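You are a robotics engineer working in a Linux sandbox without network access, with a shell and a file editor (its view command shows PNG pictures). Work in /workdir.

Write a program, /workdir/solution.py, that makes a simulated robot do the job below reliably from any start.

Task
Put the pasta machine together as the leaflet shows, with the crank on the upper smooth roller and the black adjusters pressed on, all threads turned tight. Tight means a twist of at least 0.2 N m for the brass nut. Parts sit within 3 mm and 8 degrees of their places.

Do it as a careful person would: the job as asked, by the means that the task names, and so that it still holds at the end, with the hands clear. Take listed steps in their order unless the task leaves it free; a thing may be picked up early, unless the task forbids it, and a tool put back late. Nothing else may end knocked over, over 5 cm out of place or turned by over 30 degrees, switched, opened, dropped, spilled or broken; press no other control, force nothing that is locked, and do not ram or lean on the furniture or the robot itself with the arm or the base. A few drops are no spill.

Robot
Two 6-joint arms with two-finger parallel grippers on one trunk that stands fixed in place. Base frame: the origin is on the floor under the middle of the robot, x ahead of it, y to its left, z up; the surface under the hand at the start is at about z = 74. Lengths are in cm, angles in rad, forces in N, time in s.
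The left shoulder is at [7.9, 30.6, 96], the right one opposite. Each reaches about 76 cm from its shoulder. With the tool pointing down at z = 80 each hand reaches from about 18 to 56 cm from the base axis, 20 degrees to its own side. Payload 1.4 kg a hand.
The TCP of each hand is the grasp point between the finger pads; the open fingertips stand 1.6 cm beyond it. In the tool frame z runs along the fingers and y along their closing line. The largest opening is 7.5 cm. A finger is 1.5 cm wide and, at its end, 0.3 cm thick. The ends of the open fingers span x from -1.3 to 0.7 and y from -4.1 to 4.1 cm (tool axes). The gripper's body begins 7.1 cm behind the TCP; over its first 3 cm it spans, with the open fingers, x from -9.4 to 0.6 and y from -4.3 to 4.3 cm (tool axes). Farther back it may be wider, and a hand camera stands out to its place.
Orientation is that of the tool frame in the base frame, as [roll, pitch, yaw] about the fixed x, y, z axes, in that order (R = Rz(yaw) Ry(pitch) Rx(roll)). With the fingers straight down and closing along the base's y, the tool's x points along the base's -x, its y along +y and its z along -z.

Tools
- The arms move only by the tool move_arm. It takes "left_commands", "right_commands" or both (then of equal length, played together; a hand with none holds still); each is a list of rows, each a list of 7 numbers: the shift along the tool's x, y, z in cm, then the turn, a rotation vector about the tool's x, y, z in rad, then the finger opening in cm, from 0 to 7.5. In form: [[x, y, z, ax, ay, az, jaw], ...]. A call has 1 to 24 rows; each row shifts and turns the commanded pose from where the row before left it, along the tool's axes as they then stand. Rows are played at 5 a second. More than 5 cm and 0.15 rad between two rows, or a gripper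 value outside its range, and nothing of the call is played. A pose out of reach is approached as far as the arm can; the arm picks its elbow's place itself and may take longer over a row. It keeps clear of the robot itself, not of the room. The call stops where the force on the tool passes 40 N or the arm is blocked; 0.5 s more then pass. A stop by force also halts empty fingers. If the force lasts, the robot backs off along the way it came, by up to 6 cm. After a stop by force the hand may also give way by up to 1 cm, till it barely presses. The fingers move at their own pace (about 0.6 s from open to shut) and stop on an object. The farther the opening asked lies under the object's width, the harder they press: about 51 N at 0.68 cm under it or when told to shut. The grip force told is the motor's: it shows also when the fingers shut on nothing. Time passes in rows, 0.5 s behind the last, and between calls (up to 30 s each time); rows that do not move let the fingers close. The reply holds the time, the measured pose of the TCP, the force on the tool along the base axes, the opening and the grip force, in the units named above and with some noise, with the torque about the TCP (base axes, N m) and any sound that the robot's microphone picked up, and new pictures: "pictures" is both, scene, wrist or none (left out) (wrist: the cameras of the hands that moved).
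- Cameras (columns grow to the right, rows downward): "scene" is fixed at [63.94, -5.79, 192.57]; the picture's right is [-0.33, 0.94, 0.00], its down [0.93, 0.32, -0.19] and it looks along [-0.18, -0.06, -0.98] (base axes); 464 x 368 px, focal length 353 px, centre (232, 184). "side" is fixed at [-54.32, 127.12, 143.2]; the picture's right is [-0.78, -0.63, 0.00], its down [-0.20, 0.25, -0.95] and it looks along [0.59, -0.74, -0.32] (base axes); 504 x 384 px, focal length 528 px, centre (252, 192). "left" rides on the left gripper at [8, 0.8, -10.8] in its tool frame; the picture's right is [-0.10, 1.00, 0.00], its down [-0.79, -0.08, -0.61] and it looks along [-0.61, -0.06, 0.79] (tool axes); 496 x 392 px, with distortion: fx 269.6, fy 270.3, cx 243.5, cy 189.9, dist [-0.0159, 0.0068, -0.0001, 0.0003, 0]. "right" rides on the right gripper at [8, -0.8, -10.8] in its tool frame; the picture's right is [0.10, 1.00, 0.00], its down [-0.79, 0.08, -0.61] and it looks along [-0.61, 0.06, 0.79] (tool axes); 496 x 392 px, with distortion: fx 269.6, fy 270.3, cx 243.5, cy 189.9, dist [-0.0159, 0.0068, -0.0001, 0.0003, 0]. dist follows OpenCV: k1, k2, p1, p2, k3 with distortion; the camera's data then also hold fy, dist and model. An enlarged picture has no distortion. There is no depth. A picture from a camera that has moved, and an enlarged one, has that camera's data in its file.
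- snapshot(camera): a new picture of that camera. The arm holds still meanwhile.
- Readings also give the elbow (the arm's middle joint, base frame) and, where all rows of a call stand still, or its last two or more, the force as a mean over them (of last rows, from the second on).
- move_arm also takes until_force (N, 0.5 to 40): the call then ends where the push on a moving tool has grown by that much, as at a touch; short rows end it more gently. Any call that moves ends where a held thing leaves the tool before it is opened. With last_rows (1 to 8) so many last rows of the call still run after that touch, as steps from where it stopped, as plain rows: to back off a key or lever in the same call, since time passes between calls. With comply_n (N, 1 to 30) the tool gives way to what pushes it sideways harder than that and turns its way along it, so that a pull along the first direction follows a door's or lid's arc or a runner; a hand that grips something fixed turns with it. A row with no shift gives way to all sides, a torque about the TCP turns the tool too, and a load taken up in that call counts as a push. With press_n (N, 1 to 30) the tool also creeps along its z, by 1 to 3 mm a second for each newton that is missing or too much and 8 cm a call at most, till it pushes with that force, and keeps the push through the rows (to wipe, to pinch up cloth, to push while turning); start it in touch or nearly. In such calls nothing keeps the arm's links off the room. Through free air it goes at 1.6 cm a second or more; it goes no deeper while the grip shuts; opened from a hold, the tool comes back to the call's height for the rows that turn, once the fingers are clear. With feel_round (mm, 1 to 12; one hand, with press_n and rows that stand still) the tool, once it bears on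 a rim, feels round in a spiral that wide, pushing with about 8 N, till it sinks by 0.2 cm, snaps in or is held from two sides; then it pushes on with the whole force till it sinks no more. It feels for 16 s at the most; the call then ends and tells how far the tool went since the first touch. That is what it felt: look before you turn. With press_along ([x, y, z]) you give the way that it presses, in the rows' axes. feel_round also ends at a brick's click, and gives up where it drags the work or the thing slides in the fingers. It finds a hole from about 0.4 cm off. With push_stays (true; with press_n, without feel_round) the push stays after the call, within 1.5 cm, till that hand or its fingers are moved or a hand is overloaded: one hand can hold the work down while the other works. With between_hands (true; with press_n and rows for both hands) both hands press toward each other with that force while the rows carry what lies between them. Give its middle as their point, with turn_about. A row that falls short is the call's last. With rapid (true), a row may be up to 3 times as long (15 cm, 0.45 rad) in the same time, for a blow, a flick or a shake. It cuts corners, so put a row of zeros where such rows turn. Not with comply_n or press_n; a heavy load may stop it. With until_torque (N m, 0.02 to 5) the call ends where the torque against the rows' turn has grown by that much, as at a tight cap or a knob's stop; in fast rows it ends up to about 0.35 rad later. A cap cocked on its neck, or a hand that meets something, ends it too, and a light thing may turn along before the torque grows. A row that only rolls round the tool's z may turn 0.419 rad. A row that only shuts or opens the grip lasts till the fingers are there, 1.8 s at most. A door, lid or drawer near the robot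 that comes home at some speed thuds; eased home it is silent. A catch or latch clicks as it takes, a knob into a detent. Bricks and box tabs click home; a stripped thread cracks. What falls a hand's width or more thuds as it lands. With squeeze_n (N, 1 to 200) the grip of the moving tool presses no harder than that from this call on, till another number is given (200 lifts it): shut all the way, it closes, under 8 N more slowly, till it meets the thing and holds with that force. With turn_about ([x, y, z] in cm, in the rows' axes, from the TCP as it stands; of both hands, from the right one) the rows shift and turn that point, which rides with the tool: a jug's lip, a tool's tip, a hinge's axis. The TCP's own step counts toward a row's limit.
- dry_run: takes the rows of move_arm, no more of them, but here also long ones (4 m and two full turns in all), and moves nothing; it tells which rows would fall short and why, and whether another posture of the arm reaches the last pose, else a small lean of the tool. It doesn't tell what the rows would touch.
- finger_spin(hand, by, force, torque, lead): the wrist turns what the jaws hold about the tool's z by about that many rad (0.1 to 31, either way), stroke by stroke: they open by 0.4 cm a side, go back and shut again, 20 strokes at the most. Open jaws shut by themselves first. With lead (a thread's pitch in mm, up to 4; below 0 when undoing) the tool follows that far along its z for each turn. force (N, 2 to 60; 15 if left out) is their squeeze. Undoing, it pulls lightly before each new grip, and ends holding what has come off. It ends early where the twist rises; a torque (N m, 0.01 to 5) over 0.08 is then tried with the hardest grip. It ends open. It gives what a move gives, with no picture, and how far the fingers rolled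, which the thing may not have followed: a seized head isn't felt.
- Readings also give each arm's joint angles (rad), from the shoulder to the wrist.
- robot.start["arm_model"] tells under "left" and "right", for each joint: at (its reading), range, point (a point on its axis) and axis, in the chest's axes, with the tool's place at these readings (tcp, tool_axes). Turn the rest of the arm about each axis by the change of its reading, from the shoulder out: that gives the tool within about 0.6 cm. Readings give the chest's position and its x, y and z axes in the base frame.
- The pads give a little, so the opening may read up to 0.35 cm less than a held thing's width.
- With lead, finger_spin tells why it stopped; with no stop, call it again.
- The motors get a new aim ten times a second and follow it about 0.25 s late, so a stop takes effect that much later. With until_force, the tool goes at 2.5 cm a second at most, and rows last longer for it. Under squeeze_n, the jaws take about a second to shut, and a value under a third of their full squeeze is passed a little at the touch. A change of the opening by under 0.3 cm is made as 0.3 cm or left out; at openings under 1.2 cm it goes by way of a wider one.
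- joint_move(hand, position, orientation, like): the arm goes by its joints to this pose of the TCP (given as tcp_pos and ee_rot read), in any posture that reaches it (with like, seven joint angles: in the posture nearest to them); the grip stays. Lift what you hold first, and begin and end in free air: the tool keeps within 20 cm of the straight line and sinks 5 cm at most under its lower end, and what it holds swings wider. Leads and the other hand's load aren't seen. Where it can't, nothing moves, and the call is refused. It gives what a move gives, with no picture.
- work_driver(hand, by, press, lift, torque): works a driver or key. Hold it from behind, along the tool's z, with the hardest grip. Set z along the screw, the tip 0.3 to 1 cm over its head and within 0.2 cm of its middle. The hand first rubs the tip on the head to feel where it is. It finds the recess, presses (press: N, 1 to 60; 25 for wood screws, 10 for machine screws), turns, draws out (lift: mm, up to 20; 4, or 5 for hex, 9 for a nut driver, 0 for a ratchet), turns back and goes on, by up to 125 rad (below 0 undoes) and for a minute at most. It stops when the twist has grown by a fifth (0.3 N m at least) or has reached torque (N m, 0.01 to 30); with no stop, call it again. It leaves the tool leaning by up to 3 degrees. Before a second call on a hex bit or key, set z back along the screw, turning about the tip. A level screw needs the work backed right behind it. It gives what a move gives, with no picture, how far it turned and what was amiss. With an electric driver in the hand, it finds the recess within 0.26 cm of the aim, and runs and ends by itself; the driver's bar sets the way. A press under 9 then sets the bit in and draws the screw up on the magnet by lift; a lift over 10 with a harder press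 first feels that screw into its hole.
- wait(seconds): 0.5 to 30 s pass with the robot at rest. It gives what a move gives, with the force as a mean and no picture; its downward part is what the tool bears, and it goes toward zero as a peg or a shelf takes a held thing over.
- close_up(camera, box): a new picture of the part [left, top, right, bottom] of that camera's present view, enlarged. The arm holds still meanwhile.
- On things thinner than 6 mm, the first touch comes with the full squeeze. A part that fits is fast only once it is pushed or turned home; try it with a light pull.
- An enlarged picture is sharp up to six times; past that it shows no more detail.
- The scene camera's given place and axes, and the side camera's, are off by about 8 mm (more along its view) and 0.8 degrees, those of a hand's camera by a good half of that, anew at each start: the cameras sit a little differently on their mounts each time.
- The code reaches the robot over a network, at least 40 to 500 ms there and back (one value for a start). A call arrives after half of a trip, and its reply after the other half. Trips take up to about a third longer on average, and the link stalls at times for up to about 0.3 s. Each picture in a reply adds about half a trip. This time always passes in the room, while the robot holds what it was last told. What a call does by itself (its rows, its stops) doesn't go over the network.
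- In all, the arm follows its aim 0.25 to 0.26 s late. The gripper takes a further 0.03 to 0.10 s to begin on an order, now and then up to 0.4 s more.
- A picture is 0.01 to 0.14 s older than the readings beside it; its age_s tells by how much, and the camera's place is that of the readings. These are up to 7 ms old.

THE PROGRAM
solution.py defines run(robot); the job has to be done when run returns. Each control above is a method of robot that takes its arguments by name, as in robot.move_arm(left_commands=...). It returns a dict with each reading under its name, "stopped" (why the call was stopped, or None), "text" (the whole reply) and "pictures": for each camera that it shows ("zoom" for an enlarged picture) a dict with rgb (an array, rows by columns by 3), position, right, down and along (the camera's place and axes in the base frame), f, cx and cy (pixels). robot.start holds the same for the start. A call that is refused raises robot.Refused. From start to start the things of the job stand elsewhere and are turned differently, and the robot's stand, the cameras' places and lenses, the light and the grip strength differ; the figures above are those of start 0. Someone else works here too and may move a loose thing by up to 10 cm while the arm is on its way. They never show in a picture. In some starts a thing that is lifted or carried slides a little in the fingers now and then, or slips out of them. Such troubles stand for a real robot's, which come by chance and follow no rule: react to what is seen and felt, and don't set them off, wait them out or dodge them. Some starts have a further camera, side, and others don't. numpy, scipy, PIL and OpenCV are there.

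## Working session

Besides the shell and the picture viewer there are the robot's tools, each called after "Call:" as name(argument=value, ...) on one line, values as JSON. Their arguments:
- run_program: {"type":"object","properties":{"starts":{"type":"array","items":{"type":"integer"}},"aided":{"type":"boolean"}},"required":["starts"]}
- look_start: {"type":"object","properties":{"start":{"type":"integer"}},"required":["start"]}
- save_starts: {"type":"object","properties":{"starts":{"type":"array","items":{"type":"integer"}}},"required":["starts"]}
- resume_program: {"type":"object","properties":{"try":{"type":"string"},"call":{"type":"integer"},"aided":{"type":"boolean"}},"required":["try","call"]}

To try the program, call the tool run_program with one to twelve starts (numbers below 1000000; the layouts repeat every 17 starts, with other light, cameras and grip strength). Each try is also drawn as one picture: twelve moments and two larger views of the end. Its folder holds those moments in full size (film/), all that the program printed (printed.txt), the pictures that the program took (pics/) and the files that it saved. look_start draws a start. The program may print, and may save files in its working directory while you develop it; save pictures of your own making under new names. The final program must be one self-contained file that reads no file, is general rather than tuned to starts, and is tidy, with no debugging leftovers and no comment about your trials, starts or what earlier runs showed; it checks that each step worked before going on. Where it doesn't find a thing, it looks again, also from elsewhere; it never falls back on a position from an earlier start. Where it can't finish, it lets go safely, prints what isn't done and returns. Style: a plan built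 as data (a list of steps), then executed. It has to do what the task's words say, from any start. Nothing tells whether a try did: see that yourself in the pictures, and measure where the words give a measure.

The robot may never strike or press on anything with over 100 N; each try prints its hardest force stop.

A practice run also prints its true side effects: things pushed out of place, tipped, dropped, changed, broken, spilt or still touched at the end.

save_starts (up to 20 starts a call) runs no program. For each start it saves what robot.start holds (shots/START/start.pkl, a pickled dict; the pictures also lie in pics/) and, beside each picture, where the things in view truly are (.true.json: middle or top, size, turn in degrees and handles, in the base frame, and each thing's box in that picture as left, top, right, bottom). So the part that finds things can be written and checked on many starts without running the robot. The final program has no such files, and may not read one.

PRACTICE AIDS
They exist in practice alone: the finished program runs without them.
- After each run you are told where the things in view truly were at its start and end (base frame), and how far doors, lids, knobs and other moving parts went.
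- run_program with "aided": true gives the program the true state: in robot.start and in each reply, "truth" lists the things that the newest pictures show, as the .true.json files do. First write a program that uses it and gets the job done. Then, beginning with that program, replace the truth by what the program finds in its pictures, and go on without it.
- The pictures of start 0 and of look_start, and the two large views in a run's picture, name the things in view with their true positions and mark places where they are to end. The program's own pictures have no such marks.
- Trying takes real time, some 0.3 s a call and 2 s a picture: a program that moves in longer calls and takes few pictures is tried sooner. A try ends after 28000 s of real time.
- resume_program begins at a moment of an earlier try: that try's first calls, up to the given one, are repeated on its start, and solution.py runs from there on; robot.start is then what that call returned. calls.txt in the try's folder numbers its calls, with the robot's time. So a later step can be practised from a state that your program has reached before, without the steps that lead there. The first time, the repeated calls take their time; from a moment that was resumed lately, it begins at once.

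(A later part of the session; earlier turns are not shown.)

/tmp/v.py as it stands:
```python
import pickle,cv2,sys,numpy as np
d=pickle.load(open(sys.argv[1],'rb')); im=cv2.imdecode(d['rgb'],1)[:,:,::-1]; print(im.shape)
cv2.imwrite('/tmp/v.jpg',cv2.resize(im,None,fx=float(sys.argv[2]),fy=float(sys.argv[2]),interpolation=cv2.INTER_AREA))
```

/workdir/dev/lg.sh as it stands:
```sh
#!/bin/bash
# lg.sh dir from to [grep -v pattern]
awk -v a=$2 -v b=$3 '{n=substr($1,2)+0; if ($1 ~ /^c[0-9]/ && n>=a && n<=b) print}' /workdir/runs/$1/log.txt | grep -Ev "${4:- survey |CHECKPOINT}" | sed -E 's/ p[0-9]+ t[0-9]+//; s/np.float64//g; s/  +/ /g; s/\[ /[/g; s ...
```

View /tmp/m.jpg

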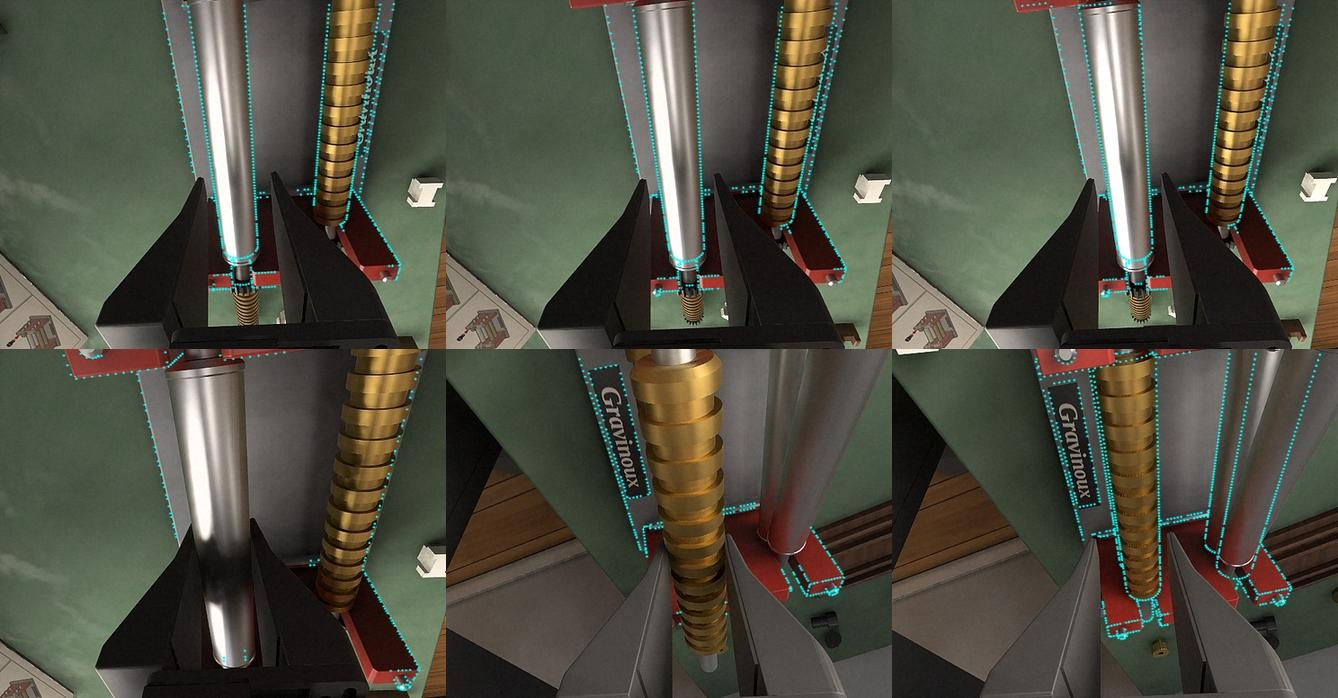

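```bash
cd /workdir; bash dev/lg.sh 064_start120 273 298 "CHECK|rivals|sight|held" | grep -E "ribbed|STEP|scan" | cut -c1-200;  bash dev/lg.sh 064_start120 372 397 "CHECK|sight|held" | grep -E "ribbed|STEP|scan|rivals" | cut -c1-200; python3 /tmp/v.py runs/064_start120/view_292.pkl 0.6; grep -n "def judge_resting" -B2 -A28 src/f_find.py; grep -n "class Relief" -A50 src/c_tground.py
```

```text
c273 LOST ribbed roller [44. 5.88 95.01]
c273 TROUBLE the ribbed roller slipped out of the fingers 
c292 survey ribbed roller [([45.2, 44.7, 77.6], -102, (.86)), ([45.5, 45.1, 76.1], -102, (.84))]
c292 STEP fit the lower ribbed roller
c296 thing ribbed roller score .85 [.07 .47 -1.37] turn .5 [45.25 45.14 76.22]
c296 pick left ribbed roller off 1.46 .5 room .46 margin .87
c372 STEP fit the upper ribbed roller
c375 rivals [((.16), .13, .0, 0), ((.15), .06, .0, 0), ((.2), .0, .0, 0), ((.12), .06, .0, 0)]
c375 thing ribbed roller score .13 [5.42 1.82 1.31] turn 3.8 [50.96 46.92 77.42]
c377 rivals [((.09), .0, (.36), 0), ((.28), .0, .0, 0), ((.1), .1, .0, 0), ((.14), .0, .0, 0)]
c377 thing ribbed roller score .26 [3.46 -2.06 2.48] turn 6.8 [49. 43.03 78.6]
c377 TROUBLE the ribbed roller is not where it was 
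c394 survey ribbed roller [([48.9, 19.6, 76.2], -99, (.93))]
c394 STEP fit the upper ribbed roller
c397 rivals [((.82), .83, .0, 0), ((.37), .6, .0, 0), ((.69), .89, .0, 0)]
c397 thing ribbed roller score .77 [-.53 .57 2.43] turn 10.8 [48.38 20.18 78.6]
c397 pick left ribbed roller off 2.35 10.8 room 2.95 margin .40
(1254, 1581, 3)
170-
171-
172:def judge_resting(view, kind, T, relief, others, sideways, yaw=10.0, more=0.0, widely=False):
173-    """Fits a thing that rests in about this way on whatever is under it."""
174-    cov = kind.rest_of(T).spread(T, sideways, yaw) + spread((0, 0, 0.3), (5, 5, 0)) * relief.bears(kind.shape, T) + more
175-    return judge(view, kind, relief.settle(kind.shape, T, view.T[:3, 3]), cov, others, widely)
176-
177-
178-def aloft(view, sighting, relief, others):
179-    """A sighting of a long part, or one of it lying across tall things if that fits as well."""
180-    shape, ray = sighting.kind.shape, sighting.centre - view.T[:3, 3]
181-    for height, top in ((9.5, 10.2), (12.0, 12.5)):
182-        upper, T = Relief(relief.level, relief.placed, top), moved(sighting.T, ray / ray[2] * (relief.level + height + 1 - sighting.centre[2]))
183-        if shape.radius > 3 and np.mean(upper.under(shape, T)[1] > relief.level + height - 1.5) > 0.08:
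184-            rival = judge_resting(view, sighting.kind, T, upper, others, 1.5)
185-            if rival.score > sighting.score - 0.03:
186-                return rival
187-    return sighting
188-
189-
190-def erase(view, placed):
191-    """Takes the paints of known things out of a view, so that nothing else is made of them."""
192-    for shape, T in placed:
193-        covered = cv2.dilate(taken_up(view, [(shape, T)]).astype(np.uint8), np.ones((3, 3))) > 0
194-        for paint in {*shape.paints, *([WHITE] if STEEL in shape.paints else [])}:
195-            view.paints[paint][covered] = 0
196-
197-
198-def search(view, kind, relief, others, wanted, allowed, on_table, every_rest=False):
199-    """Up to `wanted` sightings of a kind among the pixels that `allowed` marks."""
200-    shape, level, view = kind.shape, relief.level, copy.copy(view)
19:class Relief(Chart):
20-    """The heights of the table and of the things, up to a top, on which a fallen part can come to lie."""
21-
22-    def __init__(self, level, placed=(), top=3.4):
23-        self.level, self.placed, self.heights = level, placed, np.full(self.SIZE, level, np.float32)
24-        for hull in sorted((apply(T, hull) for shape, T in placed for hull in shape.hulls), key=lambda hull: hull[:, 2].max()):
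25-            if hull[:, 2].max() < level + top:
26-                self.paint(self.heights, hull, hull[:, 2].max())
27-
28-    def under(self, shape, T):
29-        """Points of a shape and the heights under them; a graze at its rim does not count."""
30-        points, centre = apply(T, shape.skin), apply(T, shape.centre)
31-        inward = unit((centre - points) * (1, 1, 0) + 1e-6)
32-        return points, np.minimum(self.read(self.heights, points), self.read(self.heights, points + 0.4 * inward))
33-
34-    def sunk(self, shape, T):
35-        points, heights = self.under(shape, T)
36-        return max(0.0, np.percentile(heights - points[:, 2], 98) - 0.3)
37-
38-    def bears(self, shape, T):
39-        return self.under(shape, T)[1].max() > self.level + 0.1
40-
41-    def settle(self, shape, T, eye):
42-        """The pose, about the same for this eye, in which a shape rests on what is under it."""
43-        for _ in range(2 * int(self.bears(shape, T))):
44-            (points, heights), centre = self.under(shape, T), apply(T, shape.centre)
45-            levers = np.column_stack([np.ones(len(points)), (points - centre)[:, :2]])
46-            rise, a, b = linprog((1, 0, 0), -levers, points[:, 2] - heights, bounds=[(None, None)] + 2 * [(-0.035 * shape.radius, 0.035 * shape.radius)]).x
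47-            T = nudge(T, np.concatenate([(eye - centre) * rise / (eye - centre)[2], (b, -a, 0)]), centre)
48-        return T
```

View /tmp/v.jpg

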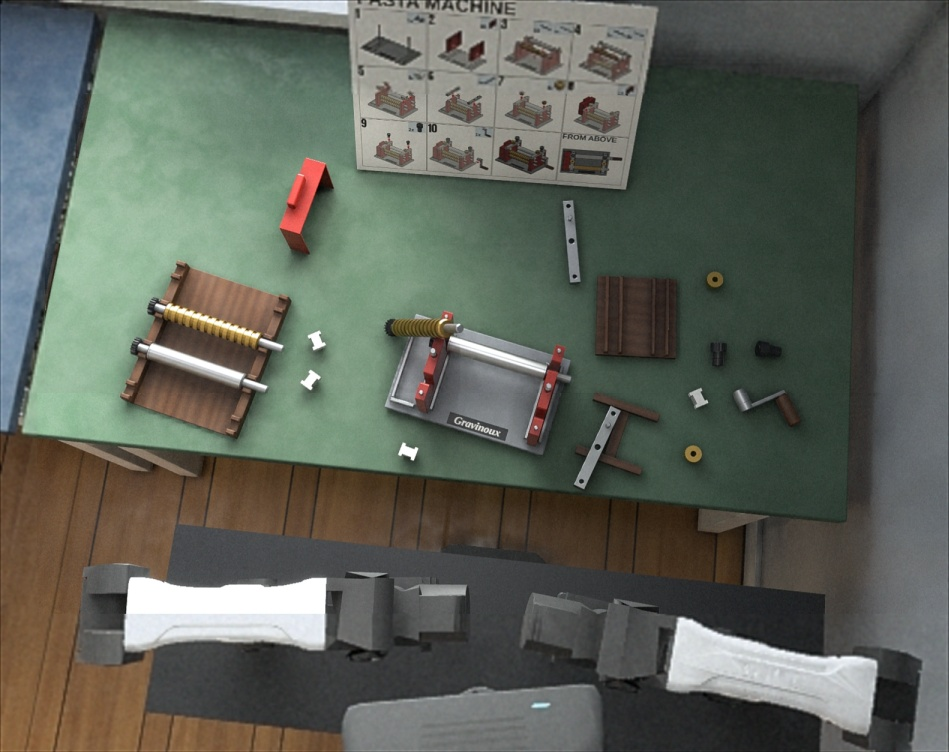

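```bash
cd /workdir; sed -n 60,170p src/f_find.py; sed -n 198,238p src/f_find.py; cat dev/t_sv.py; cat dev/drops.py
```

```text
    difference = likeness(view) - earlier
    marked = np.linalg.norm(difference - np.median(difference, (0, 1)), axis=2) > 0.13
    return cv2.resize(cv2.dilate(marked.astype(np.uint8), np.ones((5, 5))), tuple(view.size)) > 0


def paint_match(view, shape, T, shifts=((0, 0),), blockers=None):
    """Share of the shape's spots that show their paint, for each pixel shift."""
    points, paints = apply(T, shape.spots) + shape.rise * EZ, shape.paints
    weights = 1 / np.sqrt(np.bincount(paints)[paints])
    whole = weights.sum()
    if blockers is not None:
        shown = ~blockers.hidden(view.T[:3, 3], points) & view.inside(view.project(points), 0)
        points, paints, weights = points[shown], paints[shown], weights[shown]
    x, y = np.moveaxis(np.clip(np.round(view.project(points)[:, None] + shifts), 0, view.size - 1).astype(int), 2, 0)
    return weights @ view.paints[paints[:, None], y, x] / 255 / max(weights.sum(), 0.5 * whole)


class Sighting:
    """A pose at which a picture seems to show a thing of some kind; lead is what speaks for this end over the other."""

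    def __init__(self, kind, T, cov, score, paint=1.0, lead=0.0):
        self.kind, self.T, self.cov, self.score, self.paint, self.lead = kind, T, cov, score, paint, lead
        self.centre = apply(T, kind.shape.centre)


def reversed_pose(T, centre):
    return nudge(T, np.array([0, 0, 0, 0, 0, math.pi]), centre)


def locate(view, shape, T, cov, centre, others, widely=True):
    """The best fit of one shape among others that may hide it, given a prior round T."""
    hiding, bodies = [Body(s, P, matched=False) for s, P in others], []
    for start in [T] + (scatter(view, shape, T, cov, centre, others) if widely else []):
        body = Body(shape, Unknown(T, cov, centre))
        body.where.T = start
        fit([(view, None)], [body] + hiding, (9, 6, 4, 3, 2) if start is T else (5, 4, 3, 2))
        bodies.append(body)
    return max(bodies, key=lambda body: body.support - 0.003 * body.where.strain)


def gear_evidence(view, T, others):
    """How far a picture speaks for a roller's black gear being at the end where this pose has it."""
    blockers, evidence = Solids(others + [(SPINDLE, T)]), 0.0
    for sign in (1, -1):
        points = apply(T, GEAR * sign)
        shown = ~blockers.hidden(view.T[:3, 3], points) & view.inside(view.project(points), 0)
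        evidence += sign * np.mean(shown * (view.marks(view.paints[BLACK], points) / 255 - 0.4))
    return evidence


def judge(view, kind, T, cov, others, widely=False):
    """Fits one thing into a view, starting at T, and rates how well edges and paint agree.

    From close by, clear edges make up for paint, and in a low view paint tells nothing: the sides mirror the table."""
    shape = kind.shape
    middle = apply(T, shape.centre)
    part = view.crop(middle, 1.4 * shape.radius + 1.5 + 1.5 * widely, max(14.0 + 12 * widely, 90 / shape.radius))
    near = [(s, P) for s, P in others if np.linalg.norm(apply(P, s.centre) - middle) < s.radius + shape.radius + 12]
    body = locate(part, shape, T, cov, middle, near, widely)
    paint = paint_match(part, shape, body.T, blockers=Solids(near))[0]
    if widely:
        paint = float(np.clip(5 * (body.support - 0.65) + 5 * view.grazes(middle), paint, 1))
    shown = body.seen / max(1, len(part.visible(shape, body.T, Solids([(shape, body.T)]))))
    score = body.support * min(1.0, 0.2 + 0.35 * widely + paint) * min(1.0, 0.5 + shown) - 0.002 * body.where.strain
    lead = gear_evidence(part, body.T, near) if kind in (RIBBED, SMOOTH) else 0.0
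    return Sighting(kind, body.T, body.where.cov, score + 0.3 * lead * paint, paint, lead)


def pin_evidence(view, T, others):
    """For each of the four flips in which a top bar fills the same space, how far a picture speaks for its pin being there."""
    evidence = []
    for P in T @ FLIPS:
        middle = apply(P, PIN.centre)
        part, pin = view.crop(middle, 1.6, 45.0), Body(PIN, Unknown(P, spread(0.05, 0.3), middle))
        whole = len(part.visible(PIN, P, Solids([(PIN, P)]), border=-1000))
        fit([(part, None)], [pin] + [Body(s, Q, matched=False) for s, Q in [(BAR.shape, P)] + others], (4, 3, 2))
        evidence.append((pin.support - 0.27) * min(1.0, pin.seen / max(whole, 1)))
    return np.array(evidence)


def sweep(view, kind, rests, middle, level, reach):
    """The likeliest poses round a point over all headings and ways of resting, best first."""
    shape = kind.shape
    part = view.crop(middle, shape.radius * 1.2 + reach, max(3.0, min(12.0, 40 / shape.radius)))
    scale, found = part.scale(middle), []
    blur = 3 if shape.radius * scale > 30 else 2
    for number, rest in rests:
        count = max(1, round(rest.turns * min(10.0, shape.radius * scale / (1.4 * blur))))
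        for yaw in np.arange(count) * rest.turns / count:
            T = turn(EZ, yaw) @ rest.T
            centre = apply(T, shape.centre) + (0, 0, level)
            T = moved(T, part.on_level(part.project(middle), centre[2]) - centre + (0, 0, level))
            edges = shape.contour(apply(inv(T), part.T[:3, 3]))
            edges = edges[np.linspace(0, len(edges) - 1, 90).astype(int)]
            shifts, score = part.slide(*part.normals(apply(T, edges[:, :3]), edges[:, 3:] @ T[:3, :3].T), int(reach * scale) + blur, blur)
            score = score * (0.2 + paint_match(part, shape, T, shifts))
            k = score.argmax()
            step = part.on_level(part.project(middle) + shifts[k], centre[2]) - part.on_level(part.project(middle), centre[2])
            found.append((score[k], number, yaw, moved(T, step)))
    found.sort(key=lambda item: -item[0])
    kept = []
    for item in found:
        if all(item[1] != other[1] or abs(wrap(item[2] - other[2])) > 0.4 for other in kept) and item[0] > 0.75 * found[0][0]:
            kept.append(item)
    return [(score, number, T) for score, number, _, T in kept]


def taken_up(view, placed):
    """The pixels that known things fill; where the base has changed its looks, something may lie on it."""
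    return view.mask((s, T) for s, T in placed if s is not BASE.shape) | view.mask((s, T) for s, T in placed if s is BASE.shape) & ~view.changed

def search(view, kind, relief, others, wanted, allowed, on_table, every_rest=False):
    """Up to `wanted` sightings of a kind among the pixels that `allowed` marks."""
    shape, level, view = kind.shape, relief.level, copy.copy(view)
    view.paints = view.paints.copy()
    shrink = max(1.0, view.scale(view.on_level(view.size / 2, level)) / 5)
    small = lambda image: cv2.resize(image, None, fx=1 / shrink, fy=1 / shrink, interpolation=cv2.INTER_AREA)
    grown = lambda mask: cv2.dilate(small(mask.astype(np.uint8) * 255), np.ones((3, 3))) > 0
    paint = small(view.paints[shape.paints[0]]) / 255 * small(allowed.astype(np.uint8))
    solid = [(s, T) for s, T in others if WOOD not in s.paints[:1]]
    paint[grown(taken_up(view, solid))] = 0
    rests = list(enumerate(kind.rests if every_rest else kind.rests[:1]))
    found = []
    for _ in range(2 * wanted + 14):
        density = cv2.GaussianBlur(paint, (0, 0), 4 * kind.girth)
        y, x = np.unravel_index(density.argmax(), density.shape)
        if density[y, x] < 0.22 or sum(s.score > 0.7 for s in found) >= wanted:
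            break
        middle = view.on_level((np.array([x, y]) + 0.5) * shrink, level + apply(kind.rests[0].T, shape.centre)[2])
        around = others + [(shape, s.T) for s in found if s.score > 0.6]
        guesses = [g for g in sweep(view, kind, rests, middle, level, max(1.2, 0.85 * shape.radius))[:2 + len(rests)] if g[0] > 0.3]
        tries = [judge_resting(view, kind, T, relief, around, 1.5) for _, _, T in guesses]
        for sighting, (rough, _, _) in zip(tries, guesses):
            sighting.score = max(sighting.score, min(0.55, 0.7 * rough) * (sighting.paint > 0.4))
        best = max(tries, key=lambda s: s.score, default=None)
        if best is not None and kind.rest_of(best.T).turns > 4:
            best = max(best, judge_resting(view, kind, reversed_pose(best.T, best.centre), relief, around, 1.0), key=lambda s: s.score)
        if best is not None and relief.placed:
            best = aloft(view, best, relief, around)
        cv2.circle(paint, (int(x), int(y)), round(5 * max(1.5, 0.4 * shape.radius)), 0, -1)
        if best is not None and best.score > 0.4 and on_table(best.centre) and view.marks(allowed, apply(best.T, shape.spots)).mean() > 0.3:
            found.append(best)
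            if best.score > 0.6:
                paint[grown(view.mask([(shape, best.T)]))] = 0
            if best.score > 0.68:
                erase(view, [(shape, best.T)])
    kept = []
    for sighting in sorted(found, key=lambda s: -s.score):
        taken = Solids(solid + [(shape, s.T) for s in kept])
        if np.mean(taken.distance(apply(sighting.T, shape.spots)) < 0) < 0.3:
            kept.append(sighting)
    return kept[:wanted]
from lib import *
cv2.setNumThreads(1)
LOG=[]
def trace(*a): LOG.append(a)
def replay(run,k=0):
    """re-runs the k-th survey of a run from the first checkpoint's world"""
    f=sorted(glob.glob(f'/workdir/runs/{run}/state_*.pkl'),key=lambda f:int(f.split('_')[-1][:-4]))[0]
    w=restore(None,f); v=loadview(views(run)[k]); w.overview=lambda: v; w.things=[]; w.outline=None; w.has_machine=False; w.calibration=Calibration(74.); w.refuted=[]; w.fallen=set()
    for a in w.arms.values(): a.calibration=w.calibration
    w.survey(); return w,v
def report(w,s):
    tr=truth(s); line='%d'%s
    for k,n in KIT.items():
        f=w.loose(k); line+=' |'+k.name.split()[-1][:3]+(' MISS' if len(f)<n else '')
        for x in f:
            c=[t for t in tr if k.name in t['name']]; line+=' %02d'%(100*x.score)
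            if c and k is not NUT:
                t=min(c,key=lambda t:np.linalg.norm(t['centre']-x.centre)); e=np.linalg.norm(t['centre']-x.centre); a=wrap((heading(x.T)-t['yaw']*DEG)*2*math.pi/k.rests[0].turns)*k.rests[0].turns/2/math.pi/DEG
                if (e>2.5 or abs(a)>6): line+='(%.1f,%.0f)'%(e,a)
    return line
if len(sys.argv)>1:
    for r in sys.argv[1:]:
        t0=time.time(); w,v=replay(r); print(report(w,int(r.split('start')[1])),'%.0fs'%(time.time()-t0))
ODDS = {'side frame': 0.0, 'smooth roller': 0.25, 'ribbed roller': 0.25, 'slide block': 0.3, 'top bar': 0.4, 'brass nut': 0.4, 'gear guard': 0.6, 'adjuster': 0.5, 'crank': 0.7}
_rng = np.random.default_rng()
_left = {}
_go_along = go_along
def go_along(world, arm, corners, rest=1):
    name = arm.held.kind.name if arm.held else None
    if name and corners is not None and _FINAL[0] and _left.setdefault(_FINAL[0], int(_rng.random() < ODDS[name])) > 0:
        _left[_FINAL[0]] -= 1
        path = joint_path(arm, corners); k = int(_rng.integers(2, len(path) + 1))
        rows = arm.rows(arm.aims(path[:k + 1])[0]) + arm.still(1)
        rows = [r[:6] + [arm.width + 1.0 if i >= len(rows) - 3 else r[6]] for i, r in enumerate(rows)]
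        trace('DROP', name, k, len(path))
        arm.play(rows + [[0] * 6 + [arm.width + 1.0]] * 2); arm.play(arm.still(5)); arm.robot.wait(seconds=1.0)
        check_hold(world, arm)
        trace('NOT DROPPED')
        corners = route(world, arm, arm.kin.forward(corners[-1]), arm.width)
    _go_along(world, arm, corners, rest)
_FINAL = [False]
_approach = Seating.approach
def _app(self):
    _FINAL[0] = self.seat.name
    try: _approach(self)
    finally: _FINAL[0] = False
Seating.approach = _app
MOST_SETBACKS = 6
```

```bash
cd /workdir; ls; wc -l src/*.py; cat src/f_find.py
```

```text
dev
log.txt
pics
rec.pkl
runs
shots
solution.py
src
start0
    86 src/a_geom.py
    87 src/b_kin.py
   188 src/c_shape.py
    48 src/c_tground.py
   117 src/d_parts.py
    44 src/d_tool.py
   355 src/e_view.py
   238 src/f_find.py
   172 src/g_kinds.py
   113 src/h_calib.py
   226 src/i_arm.py
   383 src/j_world.py
   232 src/k_motion.py
   193 src/l_plan.py
   206 src/m_handle.py
   384 src/m_seat.py
   112 src/m_thread.py
    73 src/m_tpress.py
   129 src/n_job.py
   109 src/o_run.py
  3495 total
# ---------------------------------------------------------------- finding things by paint and edges

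def stitch(whole, tiles):
    """One large picture from enlarged tiles, each brought to the brightness of the whole."""
    zoom = tiles[0]["f"] / whole["f"]
    size = tuple(int(n * zoom) for n in whole["rgb"].shape[1::-1])
    cx, cy = whole["cx"] * zoom, whole["cy"] * zoom
    grow = np.array([[zoom, 0, (zoom - 1) / 2], [0, zoom, (zoom - 1) / 2]])
    coarse = cv2.warpAffine(whole["rgb"], grow, size, flags=cv2.INTER_CUBIC)
    out = coarse.copy()
    for tile in tiles:
        place = np.array([[1, 0, cx - tile["cx"]], [0, 1, cy - tile["cy"]]])
        under = cv2.warpAffine(coarse, place, tile["rgb"].shape[1::-1], flags=cv2.WARP_INVERSE_MAP)
        gain = np.median((under[::4, ::4] + 1.0) / (tile["rgb"][::4, ::4] + 1.0), axis=(0, 1))
        cv2.warpAffine(np.clip(tile["rgb"] * gain, 0, 255).astype(np.uint8), place, size, out, cv2.INTER_LINEAR, cv2.BORDER_TRANSPARENT)
    return dict(tiles[0], rgb=out, cx=cx, cy=cy)


def add_paints(view, level, white=0.5):
    """Gives the view one map for each paint, judged against the colour that the table has near each pixel."""
    shrink = max(2.0, view.size[0] / 200)
    small = np.log(cv2.resize(view.rgb, None, fx=1 / shrink, fy=1 / shrink, interpolation=cv2.INTER_AREA).astype(np.float32) + 4)
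    hue = small[..., ::2] - small[..., 1:2]
    green = hue[(hue.max(2) < -0.03) & (hue.sum(2) < -0.18) & (small[..., 1] > 3.2)]
    typical = np.median(green, 0) if len(green) > 50 else np.array([-0.2, -0.16])
    weight = cv2.erode((np.linalg.norm(hue - typical, axis=2) < 0.11).astype(np.float32), np.ones((3, 3)))
    sigma = min(40.0, 4.5 * view.scale(view.on_level(view.size / 2, level)) / shrink)
    for _ in range(2):
        overall = (small * weight[..., None]).sum((0, 1)) / max(weight.sum(), 1)
        field = cv2.GaussianBlur((small - overall) * weight[..., None], (0, 0), sigma)
        field = overall + field / (cv2.GaussianBlur(weight, (0, 0), sigma)[..., None] + 1e-3)
        rest = small - field
        weight = ((np.linalg.norm(rest[..., ::2] - rest[..., 1:2], axis=2) < 0.1) & (np.abs(rest[..., 1]) < 0.3)).astype(np.float32)
    field = cv2.resize(field.astype(np.float32), tuple(view.size))
    r, g, b = (np.log(cv2.GaussianBlur(view.rgb[..., k].astype(np.float32), (0, 0), 1.0) + 4) - field[..., k] for k in range(3))
    white = np.minimum(white, 0.55 * (math.log(244) - field.mean(2)))
    light, red, blue = (r + g + b) / 3, r - g, b - g
    rise = lambda x, low, high: np.clip((x - low) / (high - low), 0, 1)
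    near = lambda x, y, radius: rise(np.hypot(red - x, blue - y), 1.5 * radius, 0.7 * radius)
    neutral, glare = near(0.2, 0.16, 0.13), rise(view.rgb.min(2).astype(np.float32), 235, 250)
    view.paints = np.zeros((7, *light.shape), np.uint8)
    view.paints[TABLE] = 255 * near(0, 0, 0.1)
    view.paints[STEEL] = 255 * np.maximum(neutral * rise(light, -0.25, 0.15), glare)
    view.paints[WHITE] = 255 * np.maximum(neutral * rise(light, white - 0.15, white + 0.15), glare)
    view.paints[BLACK] = 255 * near(0.2, 0.18, 0.16) * rise(light, 0.05, -0.3)
    brass = rise(red, 0.1, 0.2) * rise(red, 0.7, 0.55) * rise(blue, -0.05, -0.2)
    dazzling = rise(view.rgb[..., 1].astype(np.float32), 215, 235) * rise(cv2.blur(brass, (2 * round(sigma * shrink / 4) + 1,) * 2), 0.03, 0.07)
    view.paints[BRASS] = 255 * np.maximum(brass, dazzling)
    view.paints[RED] = 255 * rise(red, 0.55, 0.72)
    view.paints[WOOD] = 255 * near(0.42, 0.04, 0.14)
    return view


def likeness(view):
    return cv2.resize(view.tones, (464, 368), interpolation=cv2.INTER_AREA)


def changes(view, earlier):
    """The pixels at which a fixed camera's view differs from an earlier likeness."""
    difference = likeness(view) - earlier
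    marked = np.linalg.norm(difference - np.median(difference, (0, 1)), axis=2) > 0.13
    return cv2.resize(cv2.dilate(marked.astype(np.uint8), np.ones((5, 5))), tuple(view.size)) > 0


def paint_match(view, shape, T, shifts=((0, 0),), blockers=None):
    """Share of the shape's spots that show their paint, for each pixel shift."""
    points, paints = apply(T, shape.spots) + shape.rise * EZ, shape.paints
    weights = 1 / np.sqrt(np.bincount(paints)[paints])
    whole = weights.sum()
    if blockers is not None:
        shown = ~blockers.hidden(view.T[:3, 3], points) & view.inside(view.project(points), 0)
        points, paints, weights = points[shown], paints[shown], weights[shown]
    x, y = np.moveaxis(np.clip(np.round(view.project(points)[:, None] + shifts), 0, view.size - 1).astype(int), 2, 0)
    return weights @ view.paints[paints[:, None], y, x] / 255 / max(weights.sum(), 0.5 * whole)


class Sighting:
    """A pose at which a picture seems to show a thing of some kind; lead is what speaks for this end over the other."""

    def __init__(self, kind, T, cov, score, paint=1.0, lead=0.0):
        self.kind, self.T, self.cov, self.score, self.paint, self.lead = kind, T, cov, score, paint, lead
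        self.centre = apply(T, kind.shape.centre)


def reversed_pose(T, centre):
    return nudge(T, np.array([0, 0, 0, 0, 0, math.pi]), centre)


def locate(view, shape, T, cov, centre, others, widely=True):
    """The best fit of one shape among others that may hide it, given a prior round T."""
    hiding, bodies = [Body(s, P, matched=False) for s, P in others], []
    for start in [T] + (scatter(view, shape, T, cov, centre, others) if widely else []):
        body = Body(shape, Unknown(T, cov, centre))
        body.where.T = start
        fit([(view, None)], [body] + hiding, (9, 6, 4, 3, 2) if start is T else (5, 4, 3, 2))
        bodies.append(body)
    return max(bodies, key=lambda body: body.support - 0.003 * body.where.strain)


def gear_evidence(view, T, others):
    """How far a picture speaks for a roller's black gear being at the end where this pose has it."""
    blockers, evidence = Solids(others + [(SPINDLE, T)]), 0.0
    for sign in (1, -1):
        points = apply(T, GEAR * sign)
        shown = ~blockers.hidden(view.T[:3, 3], points) & view.inside(view.project(points), 0)
        evidence += sign * np.mean(shown * (view.marks(view.paints[BLACK], points) / 255 - 0.4))
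    return evidence


def judge(view, kind, T, cov, others, widely=False):
    """Fits one thing into a view, starting at T, and rates how well edges and paint agree.

    From close by, clear edges make up for paint, and in a low view paint tells nothing: the sides mirror the table."""
    shape = kind.shape
    middle = apply(T, shape.centre)
    part = view.crop(middle, 1.4 * shape.radius + 1.5 + 1.5 * widely, max(14.0 + 12 * widely, 90 / shape.radius))
    near = [(s, P) for s, P in others if np.linalg.norm(apply(P, s.centre) - middle) < s.radius + shape.radius + 12]
    body = locate(part, shape, T, cov, middle, near, widely)
    paint = paint_match(part, shape, body.T, blockers=Solids(near))[0]
    if widely:
        paint = float(np.clip(5 * (body.support - 0.65) + 5 * view.grazes(middle), paint, 1))
    shown = body.seen / max(1, len(part.visible(shape, body.T, Solids([(shape, body.T)]))))
    score = body.support * min(1.0, 0.2 + 0.35 * widely + paint) * min(1.0, 0.5 + shown) - 0.002 * body.where.strain
    lead = gear_evidence(part, body.T, near) if kind in (RIBBED, SMOOTH) else 0.0
    return Sighting(kind, body.T, body.where.cov, score + 0.3 * lead * paint, paint, lead)


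def pin_evidence(view, T, others):
    """For each of the four flips in which a top bar fills the same space, how far a picture speaks for its pin being there."""
    evidence = []
    for P in T @ FLIPS:
        middle = apply(P, PIN.centre)
        part, pin = view.crop(middle, 1.6, 45.0), Body(PIN, Unknown(P, spread(0.05, 0.3), middle))
        whole = len(part.visible(PIN, P, Solids([(PIN, P)]), border=-1000))
        fit([(part, None)], [pin] + [Body(s, Q, matched=False) for s, Q in [(BAR.shape, P)] + others], (4, 3, 2))
        evidence.append((pin.support - 0.27) * min(1.0, pin.seen / max(whole, 1)))
    return np.array(evidence)


def sweep(view, kind, rests, middle, level, reach):
    """The likeliest poses round a point over all headings and ways of resting, best first."""
    shape = kind.shape
    part = view.crop(middle, shape.radius * 1.2 + reach, max(3.0, min(12.0, 40 / shape.radius)))
    scale, found = part.scale(middle), []
    blur = 3 if shape.radius * scale > 30 else 2
    for number, rest in rests:
        count = max(1, round(rest.turns * min(10.0, shape.radius * scale / (1.4 * blur))))
        for yaw in np.arange(count) * rest.turns / count:
            T = turn(EZ, yaw) @ rest.T
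            centre = apply(T, shape.centre) + (0, 0, level)
            T = moved(T, part.on_level(part.project(middle), centre[2]) - centre + (0, 0, level))
            edges = shape.contour(apply(inv(T), part.T[:3, 3]))
            edges = edges[np.linspace(0, len(edges) - 1, 90).astype(int)]
            shifts, score = part.slide(*part.normals(apply(T, edges[:, :3]), edges[:, 3:] @ T[:3, :3].T), int(reach * scale) + blur, blur)
            score = score * (0.2 + paint_match(part, shape, T, shifts))
            k = score.argmax()
            step = part.on_level(part.project(middle) + shifts[k], centre[2]) - part.on_level(part.project(middle), centre[2])
            found.append((score[k], number, yaw, moved(T, step)))
    found.sort(key=lambda item: -item[0])
    kept = []
    for item in found:
        if all(item[1] != other[1] or abs(wrap(item[2] - other[2])) > 0.4 for other in kept) and item[0] > 0.75 * found[0][0]:
            kept.append(item)
    return [(score, number, T) for score, number, _, T in kept]


def taken_up(view, placed):
    """The pixels that known things fill; where the base has changed its looks, something may lie on it."""
    return view.mask((s, T) for s, T in placed if s is not BASE.shape) | view.mask((s, T) for s, T in placed if s is BASE.shape) & ~view.changed


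def judge_resting(view, kind, T, relief, others, sideways, yaw=10.0, more=0.0, widely=False):
    """Fits a thing that rests in about this way on whatever is under it."""
    cov = kind.rest_of(T).spread(T, sideways, yaw) + spread((0, 0, 0.3), (5, 5, 0)) * relief.bears(kind.shape, T) + more
    return judge(view, kind, relief.settle(kind.shape, T, view.T[:3, 3]), cov, others, widely)


def aloft(view, sighting, relief, others):
    """A sighting of a long part, or one of it lying across tall things if that fits as well."""
    shape, ray = sighting.kind.shape, sighting.centre - view.T[:3, 3]
    for height, top in ((9.5, 10.2), (12.0, 12.5)):
        upper, T = Relief(relief.level, relief.placed, top), moved(sighting.T, ray / ray[2] * (relief.level + height + 1 - sighting.centre[2]))
        if shape.radius > 3 and np.mean(upper.under(shape, T)[1] > relief.level + height - 1.5) > 0.08:
            rival = judge_resting(view, sighting.kind, T, upper, others, 1.5)
            if rival.score > sighting.score - 0.03:
                return rival
    return sighting


def erase(view, placed):
    """Takes the paints of known things out of a view, so that nothing else is made of them."""
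    for shape, T in placed:
        covered = cv2.dilate(taken_up(view, [(shape, T)]).astype(np.uint8), np.ones((3, 3))) > 0
        for paint in {*shape.paints, *([WHITE] if STEEL in shape.paints else [])}:
            view.paints[paint][covered] = 0


def search(view, kind, relief, others, wanted, allowed, on_table, every_rest=False):
    """Up to `wanted` sightings of a kind among the pixels that `allowed` marks."""
    shape, level, view = kind.shape, relief.level, copy.copy(view)
    view.paints = view.paints.copy()
    shrink = max(1.0, view.scale(view.on_level(view.size / 2, level)) / 5)
    small = lambda image: cv2.resize(image, None, fx=1 / shrink, fy=1 / shrink, interpolation=cv2.INTER_AREA)
    grown = lambda mask: cv2.dilate(small(mask.astype(np.uint8) * 255), np.ones((3, 3))) > 0
    paint = small(view.paints[shape.paints[0]]) / 255 * small(allowed.astype(np.uint8))
    solid = [(s, T) for s, T in others if WOOD not in s.paints[:1]]
    paint[grown(taken_up(view, solid))] = 0
    rests = list(enumerate(kind.rests if every_rest else kind.rests[:1]))
    found = []
    for _ in range(2 * wanted + 14):
        density = cv2.GaussianBlur(paint, (0, 0), 4 * kind.girth)
        y, x = np.unravel_index(density.argmax(), density.shape)
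        if density[y, x] < 0.22 or sum(s.score > 0.7 for s in found) >= wanted:
            break
        middle = view.on_level((np.array([x, y]) + 0.5) * shrink, level + apply(kind.rests[0].T, shape.centre)[2])
        around = others + [(shape, s.T) for s in found if s.score > 0.6]
        guesses = [g for g in sweep(view, kind, rests, middle, level, max(1.2, 0.85 * shape.radius))[:2 + len(rests)] if g[0] > 0.3]
        tries = [judge_resting(view, kind, T, relief, around, 1.5) for _, _, T in guesses]
        for sighting, (rough, _, _) in zip(tries, guesses):
            sighting.score = max(sighting.score, min(0.55, 0.7 * rough) * (sighting.paint > 0.4))
        best = max(tries, key=lambda s: s.score, default=None)
        if best is not None and kind.rest_of(best.T).turns > 4:
            best = max(best, judge_resting(view, kind, reversed_pose(best.T, best.centre), relief, around, 1.0), key=lambda s: s.score)
        if best is not None and relief.placed:
            best = aloft(view, best, relief, around)
        cv2.circle(paint, (int(x), int(y)), round(5 * max(1.5, 0.4 * shape.radius)), 0, -1)
        if best is not None and best.score > 0.4 and on_table(best.centre) and view.marks(allowed, apply(best.T, shape.spots)).mean() > 0.3:
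            found.append(best)
            if best.score > 0.6:
                paint[grown(view.mask([(shape, best.T)]))] = 0
            if best.score > 0.68:
                erase(view, [(shape, best.T)])
    kept = []
    for sighting in sorted(found, key=lambda s: -s.score):
        taken = Solids(solid + [(shape, s.T) for s in kept])
        if np.mean(taken.distance(apply(sighting.T, shape.spots)) < 0) < 0.3:
            kept.append(sighting)
    return kept[:wanted]
```

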